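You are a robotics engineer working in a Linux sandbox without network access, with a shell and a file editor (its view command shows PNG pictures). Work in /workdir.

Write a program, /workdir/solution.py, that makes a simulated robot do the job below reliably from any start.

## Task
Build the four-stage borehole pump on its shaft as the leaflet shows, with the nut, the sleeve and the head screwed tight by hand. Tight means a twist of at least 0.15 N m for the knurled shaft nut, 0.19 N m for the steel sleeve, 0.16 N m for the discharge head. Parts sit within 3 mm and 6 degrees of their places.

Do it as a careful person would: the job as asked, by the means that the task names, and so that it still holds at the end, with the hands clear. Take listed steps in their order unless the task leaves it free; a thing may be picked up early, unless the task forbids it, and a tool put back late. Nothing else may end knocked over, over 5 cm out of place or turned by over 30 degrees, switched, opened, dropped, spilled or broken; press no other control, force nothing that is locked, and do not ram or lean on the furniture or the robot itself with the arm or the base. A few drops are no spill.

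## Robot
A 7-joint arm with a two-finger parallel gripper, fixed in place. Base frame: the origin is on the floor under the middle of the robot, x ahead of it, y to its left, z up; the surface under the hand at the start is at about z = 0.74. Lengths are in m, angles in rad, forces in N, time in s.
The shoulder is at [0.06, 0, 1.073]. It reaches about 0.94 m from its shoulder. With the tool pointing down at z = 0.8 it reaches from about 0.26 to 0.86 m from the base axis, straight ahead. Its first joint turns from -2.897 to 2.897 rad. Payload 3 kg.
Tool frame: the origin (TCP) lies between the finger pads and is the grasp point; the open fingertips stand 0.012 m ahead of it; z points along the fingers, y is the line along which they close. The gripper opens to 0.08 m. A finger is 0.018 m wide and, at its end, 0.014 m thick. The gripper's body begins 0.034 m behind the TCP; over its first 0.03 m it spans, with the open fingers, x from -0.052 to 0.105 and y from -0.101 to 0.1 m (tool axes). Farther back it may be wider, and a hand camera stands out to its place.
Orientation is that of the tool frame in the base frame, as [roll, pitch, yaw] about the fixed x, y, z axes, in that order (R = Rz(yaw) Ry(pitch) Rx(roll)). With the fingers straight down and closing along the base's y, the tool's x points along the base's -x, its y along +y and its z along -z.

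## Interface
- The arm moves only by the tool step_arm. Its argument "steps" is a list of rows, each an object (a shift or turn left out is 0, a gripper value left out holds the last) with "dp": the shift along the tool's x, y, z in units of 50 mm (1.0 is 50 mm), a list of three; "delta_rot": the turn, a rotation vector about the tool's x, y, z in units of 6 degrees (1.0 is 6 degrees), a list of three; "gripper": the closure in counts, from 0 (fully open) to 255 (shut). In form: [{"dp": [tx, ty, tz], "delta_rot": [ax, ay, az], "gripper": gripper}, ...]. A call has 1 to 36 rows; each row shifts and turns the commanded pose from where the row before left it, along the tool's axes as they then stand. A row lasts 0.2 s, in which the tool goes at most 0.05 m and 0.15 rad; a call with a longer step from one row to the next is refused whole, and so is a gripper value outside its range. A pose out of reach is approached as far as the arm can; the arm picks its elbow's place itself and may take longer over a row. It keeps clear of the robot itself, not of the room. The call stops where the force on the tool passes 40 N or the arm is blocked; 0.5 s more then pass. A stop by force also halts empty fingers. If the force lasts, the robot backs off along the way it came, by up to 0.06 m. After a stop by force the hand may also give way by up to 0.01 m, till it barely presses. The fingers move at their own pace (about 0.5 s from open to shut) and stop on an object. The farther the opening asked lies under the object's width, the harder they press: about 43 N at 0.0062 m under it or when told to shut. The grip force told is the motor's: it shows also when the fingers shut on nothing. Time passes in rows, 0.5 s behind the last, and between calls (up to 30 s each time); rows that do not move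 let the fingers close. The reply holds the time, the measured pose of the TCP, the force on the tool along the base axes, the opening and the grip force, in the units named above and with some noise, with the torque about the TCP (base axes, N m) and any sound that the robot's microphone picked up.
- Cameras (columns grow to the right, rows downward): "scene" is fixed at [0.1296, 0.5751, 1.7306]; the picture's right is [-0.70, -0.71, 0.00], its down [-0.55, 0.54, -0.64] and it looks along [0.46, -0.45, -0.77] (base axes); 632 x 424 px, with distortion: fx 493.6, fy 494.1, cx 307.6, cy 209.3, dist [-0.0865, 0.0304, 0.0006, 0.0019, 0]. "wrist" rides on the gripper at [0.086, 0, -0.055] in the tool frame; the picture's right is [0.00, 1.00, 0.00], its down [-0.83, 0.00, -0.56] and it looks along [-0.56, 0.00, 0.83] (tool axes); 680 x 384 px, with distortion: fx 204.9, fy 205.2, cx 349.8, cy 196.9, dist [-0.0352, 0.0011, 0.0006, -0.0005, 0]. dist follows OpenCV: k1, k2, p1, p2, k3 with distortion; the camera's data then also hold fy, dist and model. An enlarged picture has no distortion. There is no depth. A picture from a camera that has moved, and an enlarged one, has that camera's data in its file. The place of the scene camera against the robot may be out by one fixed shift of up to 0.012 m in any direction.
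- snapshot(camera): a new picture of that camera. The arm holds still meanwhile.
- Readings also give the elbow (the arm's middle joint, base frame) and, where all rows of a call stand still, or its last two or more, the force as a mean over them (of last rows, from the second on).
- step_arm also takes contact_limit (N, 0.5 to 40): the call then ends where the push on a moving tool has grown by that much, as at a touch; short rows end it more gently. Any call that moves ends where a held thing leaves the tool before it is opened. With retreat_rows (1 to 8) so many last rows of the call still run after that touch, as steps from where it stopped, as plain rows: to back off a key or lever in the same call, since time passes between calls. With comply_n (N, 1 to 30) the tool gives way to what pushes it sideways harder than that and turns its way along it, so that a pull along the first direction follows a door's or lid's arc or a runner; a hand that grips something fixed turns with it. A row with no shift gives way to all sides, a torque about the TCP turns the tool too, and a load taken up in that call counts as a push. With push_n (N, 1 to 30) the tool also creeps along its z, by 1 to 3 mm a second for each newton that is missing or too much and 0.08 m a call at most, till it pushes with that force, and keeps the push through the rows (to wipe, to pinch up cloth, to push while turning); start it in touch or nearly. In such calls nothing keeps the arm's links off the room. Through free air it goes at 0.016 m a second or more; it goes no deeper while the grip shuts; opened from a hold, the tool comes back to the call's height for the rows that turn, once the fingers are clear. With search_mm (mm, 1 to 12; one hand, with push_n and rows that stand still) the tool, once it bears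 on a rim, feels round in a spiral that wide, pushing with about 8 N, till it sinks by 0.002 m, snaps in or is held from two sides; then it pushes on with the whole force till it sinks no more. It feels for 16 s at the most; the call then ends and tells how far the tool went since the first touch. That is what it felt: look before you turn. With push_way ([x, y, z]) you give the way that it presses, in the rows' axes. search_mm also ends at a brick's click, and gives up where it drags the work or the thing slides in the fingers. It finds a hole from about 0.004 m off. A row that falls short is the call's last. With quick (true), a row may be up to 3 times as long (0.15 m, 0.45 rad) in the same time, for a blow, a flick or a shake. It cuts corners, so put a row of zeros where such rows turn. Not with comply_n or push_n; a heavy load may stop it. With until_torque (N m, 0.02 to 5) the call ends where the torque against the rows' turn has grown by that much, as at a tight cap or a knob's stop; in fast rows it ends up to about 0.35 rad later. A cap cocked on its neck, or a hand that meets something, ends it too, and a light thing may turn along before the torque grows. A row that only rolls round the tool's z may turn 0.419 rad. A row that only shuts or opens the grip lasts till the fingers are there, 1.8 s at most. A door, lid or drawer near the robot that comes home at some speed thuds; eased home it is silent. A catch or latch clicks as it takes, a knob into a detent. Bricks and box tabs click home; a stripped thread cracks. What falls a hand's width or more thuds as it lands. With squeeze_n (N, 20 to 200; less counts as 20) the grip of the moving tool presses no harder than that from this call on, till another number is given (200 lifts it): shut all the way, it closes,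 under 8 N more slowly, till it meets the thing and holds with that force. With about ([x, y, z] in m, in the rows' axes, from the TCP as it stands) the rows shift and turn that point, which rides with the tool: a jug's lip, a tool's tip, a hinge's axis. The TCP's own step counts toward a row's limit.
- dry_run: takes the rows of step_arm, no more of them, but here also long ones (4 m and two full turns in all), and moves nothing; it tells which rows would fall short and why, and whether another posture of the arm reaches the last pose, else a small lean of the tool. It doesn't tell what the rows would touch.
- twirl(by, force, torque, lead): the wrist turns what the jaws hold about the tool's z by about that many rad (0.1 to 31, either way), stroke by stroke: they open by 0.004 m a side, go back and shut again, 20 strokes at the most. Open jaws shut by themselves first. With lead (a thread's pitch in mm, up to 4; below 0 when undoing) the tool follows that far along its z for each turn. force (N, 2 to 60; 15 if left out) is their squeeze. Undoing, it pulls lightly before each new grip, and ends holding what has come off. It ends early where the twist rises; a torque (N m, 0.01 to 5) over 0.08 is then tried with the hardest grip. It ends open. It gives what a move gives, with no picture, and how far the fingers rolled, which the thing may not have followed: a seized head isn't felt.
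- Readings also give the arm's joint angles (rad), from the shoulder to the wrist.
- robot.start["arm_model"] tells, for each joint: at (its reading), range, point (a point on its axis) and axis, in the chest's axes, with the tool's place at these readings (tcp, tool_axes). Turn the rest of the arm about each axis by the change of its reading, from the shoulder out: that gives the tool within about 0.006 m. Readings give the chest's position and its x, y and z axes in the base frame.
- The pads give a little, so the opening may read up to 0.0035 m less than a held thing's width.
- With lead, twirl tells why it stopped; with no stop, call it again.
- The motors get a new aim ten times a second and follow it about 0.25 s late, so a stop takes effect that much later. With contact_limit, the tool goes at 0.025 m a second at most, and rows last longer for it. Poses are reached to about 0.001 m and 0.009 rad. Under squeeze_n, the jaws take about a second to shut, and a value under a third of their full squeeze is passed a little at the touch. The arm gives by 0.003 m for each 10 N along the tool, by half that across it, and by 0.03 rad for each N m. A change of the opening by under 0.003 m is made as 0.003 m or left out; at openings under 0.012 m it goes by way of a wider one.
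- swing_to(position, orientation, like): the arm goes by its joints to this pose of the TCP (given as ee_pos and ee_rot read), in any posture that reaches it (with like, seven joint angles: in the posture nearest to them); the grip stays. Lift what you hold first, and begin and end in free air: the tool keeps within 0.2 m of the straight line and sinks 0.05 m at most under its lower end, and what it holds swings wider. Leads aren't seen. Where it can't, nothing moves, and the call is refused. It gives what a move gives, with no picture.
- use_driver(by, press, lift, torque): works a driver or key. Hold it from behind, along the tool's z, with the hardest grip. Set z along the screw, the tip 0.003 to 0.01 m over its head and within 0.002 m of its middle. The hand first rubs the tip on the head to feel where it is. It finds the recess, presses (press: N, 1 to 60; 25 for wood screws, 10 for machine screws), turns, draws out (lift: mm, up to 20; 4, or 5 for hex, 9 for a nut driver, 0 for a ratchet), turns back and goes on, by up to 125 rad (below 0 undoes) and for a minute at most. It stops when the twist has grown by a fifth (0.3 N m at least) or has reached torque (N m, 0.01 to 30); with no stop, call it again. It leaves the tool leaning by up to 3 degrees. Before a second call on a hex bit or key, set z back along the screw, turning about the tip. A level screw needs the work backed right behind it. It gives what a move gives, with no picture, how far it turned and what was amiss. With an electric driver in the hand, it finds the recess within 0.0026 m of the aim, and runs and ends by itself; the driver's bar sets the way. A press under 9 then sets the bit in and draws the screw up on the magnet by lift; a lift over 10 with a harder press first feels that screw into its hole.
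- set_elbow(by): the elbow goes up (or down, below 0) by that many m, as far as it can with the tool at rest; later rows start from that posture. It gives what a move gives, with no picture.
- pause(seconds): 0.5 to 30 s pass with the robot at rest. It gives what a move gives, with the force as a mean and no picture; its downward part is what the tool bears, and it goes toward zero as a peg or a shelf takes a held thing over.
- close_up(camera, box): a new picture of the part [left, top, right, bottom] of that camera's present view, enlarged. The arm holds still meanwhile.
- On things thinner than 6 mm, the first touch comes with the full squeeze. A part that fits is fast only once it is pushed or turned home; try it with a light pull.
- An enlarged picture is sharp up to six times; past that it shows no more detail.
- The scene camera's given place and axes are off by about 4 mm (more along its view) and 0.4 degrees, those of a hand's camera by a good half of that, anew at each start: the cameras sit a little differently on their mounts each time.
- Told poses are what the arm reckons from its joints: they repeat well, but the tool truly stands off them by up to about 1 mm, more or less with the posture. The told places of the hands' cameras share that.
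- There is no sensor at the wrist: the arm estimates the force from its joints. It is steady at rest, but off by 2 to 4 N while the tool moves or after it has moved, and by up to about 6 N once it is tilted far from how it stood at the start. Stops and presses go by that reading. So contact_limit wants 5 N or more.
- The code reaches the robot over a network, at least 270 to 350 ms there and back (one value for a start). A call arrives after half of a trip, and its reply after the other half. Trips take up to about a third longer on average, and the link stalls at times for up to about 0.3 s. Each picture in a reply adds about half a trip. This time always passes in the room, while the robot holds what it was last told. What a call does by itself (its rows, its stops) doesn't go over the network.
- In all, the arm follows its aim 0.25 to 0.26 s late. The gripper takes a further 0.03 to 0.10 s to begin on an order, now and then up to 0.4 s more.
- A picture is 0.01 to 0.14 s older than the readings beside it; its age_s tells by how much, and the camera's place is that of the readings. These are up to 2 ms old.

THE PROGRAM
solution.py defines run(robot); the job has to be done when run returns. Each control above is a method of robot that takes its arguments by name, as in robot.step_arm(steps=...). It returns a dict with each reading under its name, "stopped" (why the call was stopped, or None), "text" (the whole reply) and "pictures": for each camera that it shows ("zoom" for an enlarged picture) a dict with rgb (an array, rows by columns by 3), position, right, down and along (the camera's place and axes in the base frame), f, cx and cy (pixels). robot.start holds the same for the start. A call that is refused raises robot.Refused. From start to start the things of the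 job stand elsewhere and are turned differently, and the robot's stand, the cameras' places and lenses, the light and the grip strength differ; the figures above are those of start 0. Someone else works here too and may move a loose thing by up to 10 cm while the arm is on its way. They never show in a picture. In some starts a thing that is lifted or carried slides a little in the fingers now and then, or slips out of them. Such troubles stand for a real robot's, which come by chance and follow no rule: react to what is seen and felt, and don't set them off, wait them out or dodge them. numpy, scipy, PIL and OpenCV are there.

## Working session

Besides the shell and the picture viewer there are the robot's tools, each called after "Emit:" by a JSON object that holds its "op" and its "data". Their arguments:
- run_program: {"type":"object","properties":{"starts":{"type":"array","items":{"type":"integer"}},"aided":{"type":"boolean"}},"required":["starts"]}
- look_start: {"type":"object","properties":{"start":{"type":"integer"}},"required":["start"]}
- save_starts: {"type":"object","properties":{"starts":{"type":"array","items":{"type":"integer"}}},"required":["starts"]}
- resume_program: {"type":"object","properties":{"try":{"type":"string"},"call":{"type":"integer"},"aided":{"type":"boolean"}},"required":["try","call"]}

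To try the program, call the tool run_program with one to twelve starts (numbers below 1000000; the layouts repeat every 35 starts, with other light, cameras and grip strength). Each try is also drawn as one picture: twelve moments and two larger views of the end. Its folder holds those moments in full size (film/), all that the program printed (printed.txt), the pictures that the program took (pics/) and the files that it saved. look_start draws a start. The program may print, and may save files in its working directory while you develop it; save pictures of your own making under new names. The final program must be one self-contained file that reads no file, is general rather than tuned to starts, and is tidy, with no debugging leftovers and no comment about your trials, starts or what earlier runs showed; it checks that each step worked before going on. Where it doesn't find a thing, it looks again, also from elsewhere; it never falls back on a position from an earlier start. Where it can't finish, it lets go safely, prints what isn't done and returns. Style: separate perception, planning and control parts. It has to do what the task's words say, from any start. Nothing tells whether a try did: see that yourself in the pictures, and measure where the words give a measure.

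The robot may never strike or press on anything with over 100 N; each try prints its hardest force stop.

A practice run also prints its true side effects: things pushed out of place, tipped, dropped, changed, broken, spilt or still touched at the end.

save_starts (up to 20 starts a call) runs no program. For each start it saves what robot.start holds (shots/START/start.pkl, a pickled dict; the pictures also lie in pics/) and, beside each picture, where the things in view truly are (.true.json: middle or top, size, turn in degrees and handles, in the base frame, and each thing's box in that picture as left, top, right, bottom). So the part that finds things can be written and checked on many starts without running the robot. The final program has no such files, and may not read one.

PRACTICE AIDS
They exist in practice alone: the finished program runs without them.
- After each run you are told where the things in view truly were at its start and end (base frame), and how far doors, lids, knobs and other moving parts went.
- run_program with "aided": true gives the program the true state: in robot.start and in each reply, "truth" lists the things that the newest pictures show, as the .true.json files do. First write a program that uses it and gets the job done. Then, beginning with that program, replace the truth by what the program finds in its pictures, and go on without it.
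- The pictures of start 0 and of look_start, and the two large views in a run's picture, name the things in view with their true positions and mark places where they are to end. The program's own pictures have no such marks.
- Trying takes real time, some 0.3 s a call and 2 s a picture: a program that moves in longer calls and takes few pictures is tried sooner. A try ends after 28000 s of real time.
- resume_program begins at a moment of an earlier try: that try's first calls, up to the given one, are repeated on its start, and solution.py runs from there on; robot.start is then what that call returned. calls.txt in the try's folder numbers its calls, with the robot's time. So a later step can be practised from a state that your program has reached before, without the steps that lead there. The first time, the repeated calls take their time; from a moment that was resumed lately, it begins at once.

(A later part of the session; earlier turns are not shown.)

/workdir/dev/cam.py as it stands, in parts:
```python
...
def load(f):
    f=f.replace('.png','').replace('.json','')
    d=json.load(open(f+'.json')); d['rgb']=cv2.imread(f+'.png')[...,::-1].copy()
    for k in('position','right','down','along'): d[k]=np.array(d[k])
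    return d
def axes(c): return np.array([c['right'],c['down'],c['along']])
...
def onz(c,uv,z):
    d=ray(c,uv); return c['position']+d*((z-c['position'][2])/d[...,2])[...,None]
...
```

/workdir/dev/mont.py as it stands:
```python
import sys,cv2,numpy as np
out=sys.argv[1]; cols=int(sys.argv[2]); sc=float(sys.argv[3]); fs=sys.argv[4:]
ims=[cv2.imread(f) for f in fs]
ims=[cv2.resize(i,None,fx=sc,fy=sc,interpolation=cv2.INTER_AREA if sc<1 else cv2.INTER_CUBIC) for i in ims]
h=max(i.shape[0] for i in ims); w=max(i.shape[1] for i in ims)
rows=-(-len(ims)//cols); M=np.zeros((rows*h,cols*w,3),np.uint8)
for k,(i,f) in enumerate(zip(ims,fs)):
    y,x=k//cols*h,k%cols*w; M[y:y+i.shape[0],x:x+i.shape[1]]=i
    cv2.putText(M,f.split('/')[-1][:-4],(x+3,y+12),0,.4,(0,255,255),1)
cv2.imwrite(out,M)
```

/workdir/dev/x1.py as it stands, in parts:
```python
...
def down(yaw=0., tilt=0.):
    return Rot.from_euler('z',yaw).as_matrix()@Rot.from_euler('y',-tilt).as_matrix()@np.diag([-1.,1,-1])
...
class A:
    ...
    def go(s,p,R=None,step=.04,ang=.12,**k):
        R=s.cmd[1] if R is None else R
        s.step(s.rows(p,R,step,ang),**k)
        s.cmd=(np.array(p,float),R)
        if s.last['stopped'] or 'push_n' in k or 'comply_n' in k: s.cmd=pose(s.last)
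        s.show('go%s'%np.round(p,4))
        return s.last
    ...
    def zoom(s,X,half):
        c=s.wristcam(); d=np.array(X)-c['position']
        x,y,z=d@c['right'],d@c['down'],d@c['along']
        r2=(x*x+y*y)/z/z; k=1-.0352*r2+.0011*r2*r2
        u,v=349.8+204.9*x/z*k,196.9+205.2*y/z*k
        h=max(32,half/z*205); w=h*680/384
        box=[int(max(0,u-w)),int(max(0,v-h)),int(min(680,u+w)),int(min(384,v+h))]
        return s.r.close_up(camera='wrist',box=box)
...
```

View /tmp/a.png

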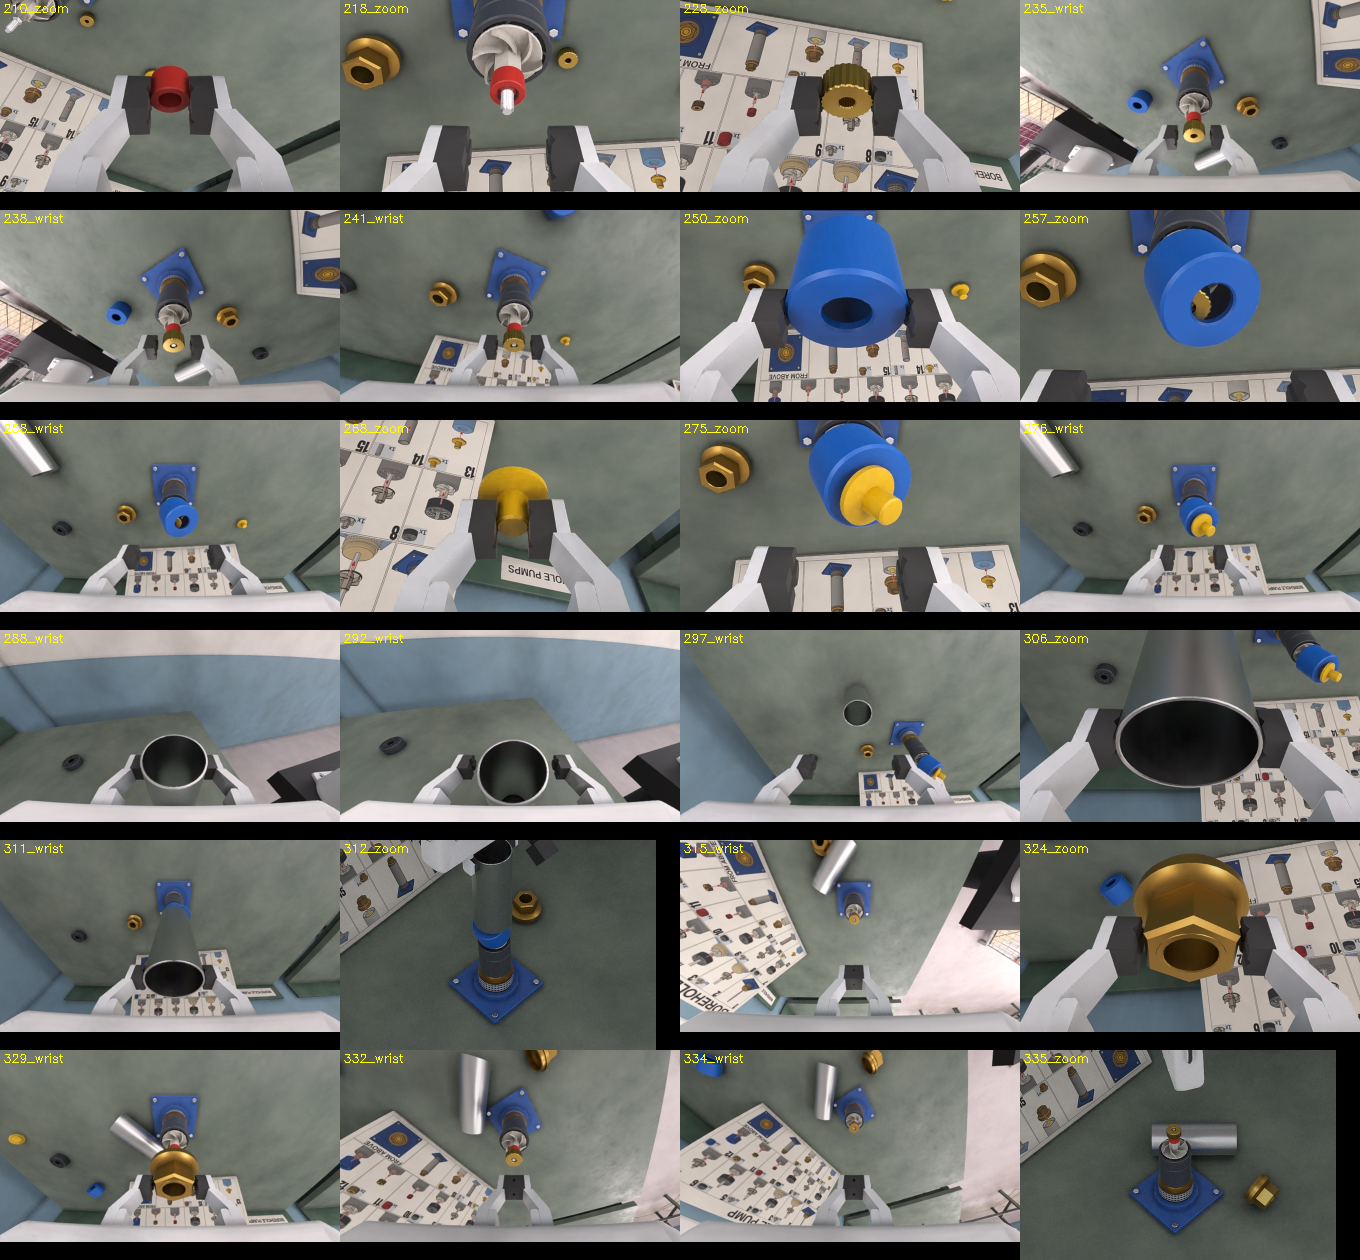

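```bash
cd /workdir
mkdir -p dev/src; cat > dev/core0.py <<'E'
import numpy as np, cv2
from scipy.spatial.transform import Rotation
MM=1e-3
def rot(v): return Rotation.from_rotvec(v).as_matrix()
def unit(v): return v/np.linalg.norm(v,axis=-1,keepdims=True)
class View:
    def __init__(s,pic,mount=np.zeros(6)):
        s.pic=pic; s.rgb=pic['rgb']
        told=np.array([pic['right'],pic['down'],pic['along']],float)
        s.pos=np.array(pic['position'])+mount[:3]@told
        s.axes=rot(mount[3:]).T@told
        s.f=np.array([pic['f'],pic.get('fy',pic['f'])]); s.c=np.array([pic['cx'],pic['cy']])
    def project(s,X):
        d=(X-s.pos)@s.axes.T
        return s.c+s.f*d[...,:2]/d[...,2:]
def grads(rgb,sig=1.0):
    im=cv2.GaussianBlur(np.log(rgb.astype(np.float32)+20),(0,0),sig)
    return cv2.Sobel(im,cv2.CV_32F,1,0,scale=1/8),cv2.Sobel(im,cv2.CV_32F,0,1,scale=1/8)
def across(G,uv,n):
    m=uv.astype(np.float32)
    gx,gy=(cv2.remap(g,m,None,cv2.INTER_LINEAR) for g in G)
    return np.linalg.norm(gx*n[...,:1]+gy*n[...,1:],axis=-1)
def ring(r,z,n=120,sides=0,a0=0,a1=2*np.pi):
    a=a0+(np.arange(n)+.5)/n*(a1-a0)
    if sides:
        w=2*np.pi/sides; b=(np.floor(a/w)+.5)*w; r=r/np.cos(a-b)
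    else: b=a
    return np.c_[r*np.cos(a),r*np.sin(a),z+0*a],np.c_[-np.sin(b),np.cos(b),0*a]
E
cat > /tmp/prof.py <<'E'
import sys; sys.path.insert(0,'/workdir/dev')
from cam import load
from core0 import *
Q=np.array([ 0.0006,0.0023,-0.002,-0.0012,0.0024,0.0009])
def V(run,n): return View(load(f'/workdir/runs/{run:03d}_start0/pics/{n:03d}_zoom'),Q)
def over(v,c,rings,yaw=0,sc=2):
    im=cv2.resize(v.rgb,None,fx=sc,fy=sc,interpolation=cv2.INTER_CUBIC)
    for r,z,sd in rings:
        X,T=ring(r*MM,z*MM,60,sd); uv=(v.project(X@rot([0,0,yaw]).T+c)+.5)*sc-.5
        for p in uv: cv2.circle(im,(int(p[0]*16),int(p[1]*16)),14,(0,255,0),-1,cv2.LINE_AA,4)
    return im
def scoremap(views,c,rs,zs,sides=0,yaw=0):
    M=np.zeros((len(zs),len(rs)))
    for v in views:
        G=grads(v.rgb,.7)
        for i,z in enumerate(zs):
            XT=[ring(r*MM,z*MM,120,sides) for r in rs]
            X=np.array([x[0] for x in XT])@rot([0,0,yaw]).T+c; T=np.array([x[1] for x in XT])@rot([0,0,yaw]).T
            uv=v.project(X); t=unit(v.project(X+T*1e-4)-uv); n=t[...,::-1]*[1,-1]
            M[i]+=np.minimum(across(G,uv,n),.08).mean(1)
    return M/len(views)
def peaks(M,rs,zs,k=10):
    from scipy.ndimage import maximum_filter
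    I=np.argwhere(M==maximum_filter(M,5)); I=sorted(I,key=lambda i:-M[tuple(i)])[:k]
    return [(round(float(rs[j]),1),round(float(zs[i]),1),round(float(M[i,j]),3)) for i,j in I]
if __name__=='__main__':
    from scipy.optimize import minimize
    # base
    views=[V(5,n) for n in(5,9,12,16,22,24)]
    rs=np.arange(20,42,.2); zs=np.arange(0,60,.25)
    print('base',peaks(scoremap(views,np.array([.6537,.1,.74]),rs,zs),rs,zs,12))
    views=[V(5,n) for n in(4,7,11,15,5,9,12,16)]
    rs=np.arange(1,6,.1); zs=np.arange(145,170,.2)
    print('tip',peaks(scoremap(views,np.array([.6537,.1,.74]),rs,zs),rs,zs,5))
    print('hex',peaks(scoremap(views,np.array([.6537,.1,.74]),rs,zs,6),rs,zs,5))
    for name,n,c,(r,z),sides,yaw in [('imp',15,[.402,.199],(19,0),6,31),('imp',30,[.553,-.101],(19,0),6,30),('bush',20,[.543,.178],(8,12),0,0),('seat',25,[.501,.114],(25,36),0,0),('bowl',35,[.645,-.311],(25,21),0,0),('head',41,[.733,-.046],(11.5,38),6,172),('nut',46,[.735,.165],(10.7,12),0,0),('valve',51,[.774,.327],(6.5,24),0,0)]:
        v=V(4,n); c=np.array([*c,.74]); best=None
        rs=np.arange(2,30,.2); zs=np.arange(-2,42,.25)
        for dy in np.arange(-1.5,1.6,.25):
            cc=c+v.axes[0]*dy*MM; m=scoremap([v],cc,rs[::1],np.arange(z-2,z+2,.25)).max()
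            if best is None or m>best[0]: best=(m,dy,cc)
        print(name,best[1],peaks(scoremap([v],best[2],rs,zs),rs,zs,9))
        if sides: print('   hex',peaks(scoremap([v],best[2],rs,zs,6,np.radians(yaw)),rs,zs,6))
E
python3 /tmp/prof.py
```

```text
base [(24.0, 54.0, 0.075), (28.0, 46.0, 0.068), (27.4, 47.2, 0.064), (28.4, 41.5, 0.058), (25.4, 50.8, 0.054), (28.2, 23.0, 0.054), (28.2, 27.0, 0.052), (28.4, 25.0, 0.052), (27.6, 19.2, 0.052), (28.8, 39.8, 0.051), (29.0, 31.8, 0.051), (35.6, 18.2, 0.05)]
tip [(4.1, 151.6, 0.057), (3.0, 154.2, 0.056), (2.2, 153.4, 0.053), (2.1, 149.4, 0.051), (1.0, 151.4, 0.043)]
hex [(4.0, 151.6, 0.061), (2.9, 154.2, 0.053), (2.4, 153.6, 0.052), (2.0, 153.4, 0.051), (2.0, 149.4, 0.05)]
imp 1.0 [(4.4, 21.0, 0.08), (20.4, 1.0, 0.069), (7.4, 21.2, 0.066), (2.0, 27.8, 0.057), (8.0, 7.5, 0.054), (4.6, 24.5, 0.054), (5.8, 23.0, 0.051), (2.0, 13.2, 0.051), (2.4, 14.0, 0.05)]
   hex [(4.0, 20.8, 0.08), (4.2, 20.8, 0.08), (4.0, 21.0, 0.08), (4.2, 21.0, 0.08), (4.4, 21.0, 0.08), (4.0, 21.2, 0.08)]
imp 0.5 [(4.4, 20.8, 0.08), (20.4, 1.0, 0.07), (7.4, 21.2, 0.065), (3.4, 22.5, 0.057), (3.2, 19.2, 0.053), (8.2, 8.0, 0.053), (5.8, 23.2, 0.05), (7.8, 7.0, 0.049), (2.2, 18.0, 0.049)]
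   hex [(4.2, 20.8, 0.08), (4.2, 21.0, 0.08), (4.4, 21.0, 0.08), (4.2, 21.2, 0.08), (7.0, 21.0, 0.08), (5.6, 18.8, 0.054)]
bush 0.5 [(5.0, 11.2, 0.08), (5.0, 11.5, 0.08), (4.8, 11.8, 0.08), (5.0, 11.8, 0.08), (8.6, 11.8, 0.08), (4.8, 12.0, 0.08), (5.0, 12.0, 0.08), (8.6, 12.0, 0.08), (2.0, 6.0, 0.062)]
seat -0.25 [(10.6, 35.2, 0.08), (10.6, 35.5, 0.08), (25.4, 35.0, 0.079), (23.8, 36.5, 0.069), (9.6, 33.8, 0.069), (11.6, 36.5, 0.065), (25.4, 0.2, 0.045), (2.0, 24.2, 0.044), (2.2, -1.2, 0.044)]
bowl -0.75 [(8.6, 21.5, 0.08), (21.6, 21.2, 0.071), (25.4, 20.2, 0.069), (11.0, 21.5, 0.066), (8.6, 17.8, 0.062), (9.2, 16.5, 0.061), (7.4, 19.2, 0.06), (21.0, 20.0, 0.059), (24.4, 21.5, 0.058)]
head 0.0 [(11.2, 37.5, 0.08), (11.2, 37.8, 0.08), (11.4, 37.8, 0.08), (28.2, 13.0, 0.061), (2.0, 22.5, 0.056), (12.6, 35.8, 0.055), (19.0, 36.5, 0.046), (17.4, 38.2, 0.046), (14.4, 38.0, 0.043)]
   hex [(17.0, 38.0, 0.08), (18.8, 36.0, 0.08), (10.8, 37.5, 0.067), (14.4, 34.0, 0.057), (13.6, 41.5, 0.053), (17.8, 34.5, 0.052)]
nut 0.0 [(3.4, 9.5, 0.08), (3.4, 9.8, 0.08), (3.4, 10.0, 0.08), (3.6, 10.0, 0.08), (3.4, 10.2, 0.08), (3.6, 10.2, 0.08), (10.8, 10.0, 0.08), (10.8, -1.8, 0.058), (2.4, 13.2, 0.057)]
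valve 0.5 [(7.0, 23.2, 0.077), (6.2, 24.5, 0.075), (16.2, 8.0, 0.069), (16.6, 6.8, 0.067), (6.6, 9.0, 0.061), (5.6, 7.5, 0.047), (13.8, 0.0, 0.042), (17.6, 10.8, 0.04), (12.8, -1.8, 0.039)]
```

```bash
cd /workdir; python3 - <<'E'
import sys; sys.path.insert(0,'/workdir/dev')
from cam import *
c=load('shots/2/pics/000_scene'); print(onz(c,(281,229),.793))
for t in json.load(open('shots/2/pics/000_scene.true.json'))['things']: print(t['name'],t['centre'],t['yaw'])
E
cat dev/x1.py > solution.py; cat >> solution.py <<'E'
def run(robot):
    a=A(robot)
    T=robot.start['truth']
    S=np.array([.562,-.043,.9])
    a.go([.5,-.04,1.05],down())
    for yaw in (-1.57,0,1.57,3.14):
        a.go(S+[0,0,.05],down(yaw))
        a.zoom(S-[0,0,.0],.015)
        a.zoom(S-[0,0,.11],.08)
    a.go(S+[0,0,.1],down(1.5))
    for n in ['stage impeller','shaft bush','valve seat','diffuser bowl','discharge head','knurled shaft nut','check valve']:
        cs=[np.array(t['centre']) for t in T if t['name']==n]
        c=max(cs,key=lambda c:np.hypot(*(c[:2]-S[:2]))*(c[0]<.72))
        yaw=np.arctan2(c[1],c[0]-.06)
        for k,(dy,h) in enumerate([(-1.5,.1),(.4,.1),(2.4,.1),(.4,.06)]):
            near=np.hypot(*(c[:2]-S[:2]))<.14
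            if k==0: a.z(1.0); a.go([c[0],c[1],1.0],down(yaw+dy))
            z=.9 if near else .74+h
            R=down(yaw+dy)
            a.go([c[0],c[1],z]+R[:,0]*(.04 if k==3 or near else 0),R)
            r=a.zoom(c,.035); print('PIC',n,r['taken'] if 'taken' in r else '',[t for t in r['truth'] if t['name']==n and np.hypot(*(np.array(t['centre'])-c)[:2])<.11])
    print('.'*2000)
E
```

```text
[ 0.59994717 -0.03033368  0.793     ]
stage impeller [0.65, -0.171, 0.751] -155.0
diffuser bowl [0.588, -0.407, 0.751] -130.0
stage impeller [0.48, 0.219, 0.751] 85.0
diffuser bowl [0.421, -0.25, 0.751] -109.0
stage impeller [0.669, 0.155, 0.751] 80.0
diffuser bowl [0.78, -0.309, 0.751] -109.0
stage impeller [0.442, -0.009, 0.751] 16.0
diffuser bowl [0.524, -0.163, 0.751] 7.0
shaft bush [0.717, 0.079, 0.746] 62.0
valve seat [0.579, 0.219, 0.758] -45.0
check valve [0.53, 0.05, 0.752] -60.0
knurled shaft nut [0.789, 0.002, 0.746] 39.0
steel sleeve [0.555, -0.293, 0.768] -154.0
discharge head [0.755, -0.112, 0.759] -133.0
```

```bash
cd /workdir; sed -i 's/S=np.array(\[.562,-.043,.9\])/S=np.array([.6,-.03,.9])/' solution.py
```

```text
(no output)
```

Emit:
{"op": "run_program", "data": {"starts": [2], "aided": true}}

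```text
start 2: the program ran to its end; ended at 180 s after 84 calls; force stops 0; side effects: none; picture: runs/013_start2/film.png
truly, at the start (base frame, m): stage impeller middle [0.65, -0.171, 0.751], turned -155.0 degrees; diffuser bowl middle [0.588, -0.407, 0.751], turned -130.0 degrees; stage impeller middle [0.48, 0.219, 0.751], turned 85.0 degrees; diffuser bowl middle [0.421, -0.25, 0.751], turned -109.0 degrees; stage impeller middle [0.669, 0.155, 0.751], turned 80.0 degrees; diffuser bowl middle [0.78, -0.309, 0.751], turned -109.0 degrees; stage impeller middle [0.442, -0.009, 0.751], turned 16.0 degrees; diffuser bowl middle [0.524, -0.163, 0.751], turned 7.0 degrees; shaft bush middle [0.717, 0.079, 0.746], turned 62.0 degrees; valve seat middle [0.579, 0.219, 0.758], turned -45.0 degrees; check valve middle [0.53, 0.05, 0.752], turned -60.0 degrees; knurled shaft nut middle [0.789, 0.002, 0.746], turned 39.0 degrees; steel sleeve middle [0.555, -0.293, 0.768], turned -154.0 degrees; discharge head middle [0.755, -0.112, 0.759], turned -133.0 degrees
truly, at the end (base frame, m): stage impeller middle [0.65, -0.171, 0.751], turned -155.0 degrees; stage impeller middle [0.48, 0.219, 0.751], turned 85.0 degrees; stage impeller middle [0.669, 0.155, 0.751], turned 80.0 degrees; diffuser bowl middle [0.78, -0.309, 0.751], turned -109.0 degrees; stage impeller middle [0.442, -0.009, 0.751], turned 16.0 degrees; diffuser bowl middle [0.524, -0.163, 0.751], turned 7.0 degrees; shaft bush middle [0.717, 0.079, 0.746], turned 62.0 degrees; valve seat middle [0.579, 0.219, 0.758], turned -45.0 degrees; check valve middle [0.53, 0.05, 0.752], turned -60.0 degrees; knurled shaft nut middle [0.789, 0.002, 0.746], turned 39.0 degrees; steel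 sleeve middle [0.555, -0.293, 0.768], turned -154.0 degrees; discharge head middle [0.755, -0.112, 0.759], turned -133.0 degrees; leaflet middle [0.933, 0.046, 0.873], turned -91.0 degrees
26, 0.02, -0.05] op 0.0799 0.0 t 174.5 []
PIC check valve  [{'name': 'check valve', 'centre': [0.53, 0.05, 0.752], 'size': [0.032, 0.032, 0.024], 'yaw': -60.0, 'tilt': 0, 'foot_top_z': [0.74, 0.764]}]
go[0.495  0.0306 0.9   ] [0.4947, 0.0312, 0.8967] [-3.14, 0.002, -2.644] F [1.5, 0.5, 0.6] M [-0.09, 0.15, -0.02] op 0.0799 0.0 t 179.2 []
PIC check valve  [{'name': 'check valve', 'centre': [0.53, 0.05, 0.752], 'size': [0.032, 0.032, 0.024], 'yaw': -60.0, 'tilt': 0, 'foot_top_z': [0.74, 0.764]}]
...............................................................................................................................................................................................................................................................................................................................................................................................................................................................................................................................................................................................................................................................................................................................................................................................................................................................................................................................................................................................................................................................................................................................................................................................................................................................................................................................................................................................................................................................................................................................................................................................................................................................................................................................................................................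.................................................................................................................................................................................................................................................................................................
```

```bash
cd /workdir; grep -E "stopp" runs/013_start2/printed.txt | cut -c1-200;  grep PIC runs/013_start2/printed.txt | cut -c1-130 | awk 'NR%4==1';cd runs/013_start2/pics; python3 ../../../dev/mont.py /tmp/a.png 4 .5 *zoom.png
```

```text
PIC stage impeller  [{'name': 'stage impeller', 'centre': [0.48, 0.219, 0.751], 'size': [0.039, 0.04, 0.022], 'yaw': 85.0, 'tilt':
PIC shaft bush  [{'name': 'shaft bush', 'centre': [0.717, 0.079, 0.746], 'size': [0.017, 0.017, 0.012], 'yaw': 62.0, 'tilt': 0, 'f
PIC valve seat  [{'name': 'valve seat', 'centre': [0.579, 0.219, 0.758], 'size': [0.05, 0.05, 0.037], 'yaw': -45.0, 'tilt': 0, 'fo
PIC diffuser bowl  [{'name': 'diffuser bowl', 'centre': [0.588, -0.407, 0.751], 'size': [0.05, 0.05, 0.022], 'yaw': -130.0, 'tilt'
PIC discharge head  [{'name': 'discharge head', 'centre': [0.755, -0.112, 0.759], 'size': [0.056, 0.056, 0.038], 'yaw': -133.0, 't
PIC knurled shaft nut  [{'name': 'knurled shaft nut', 'centre': [0.789, 0.002, 0.746], 'size': [0.022, 0.022, 0.012], 'yaw': 39.0,
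PIC check valve  [{'name': 'check valve', 'centre': [0.53, 0.05, 0.752], 'size': [0.032, 0.032, 0.024], 'yaw': -60.0, 'tilt': 0, '
```

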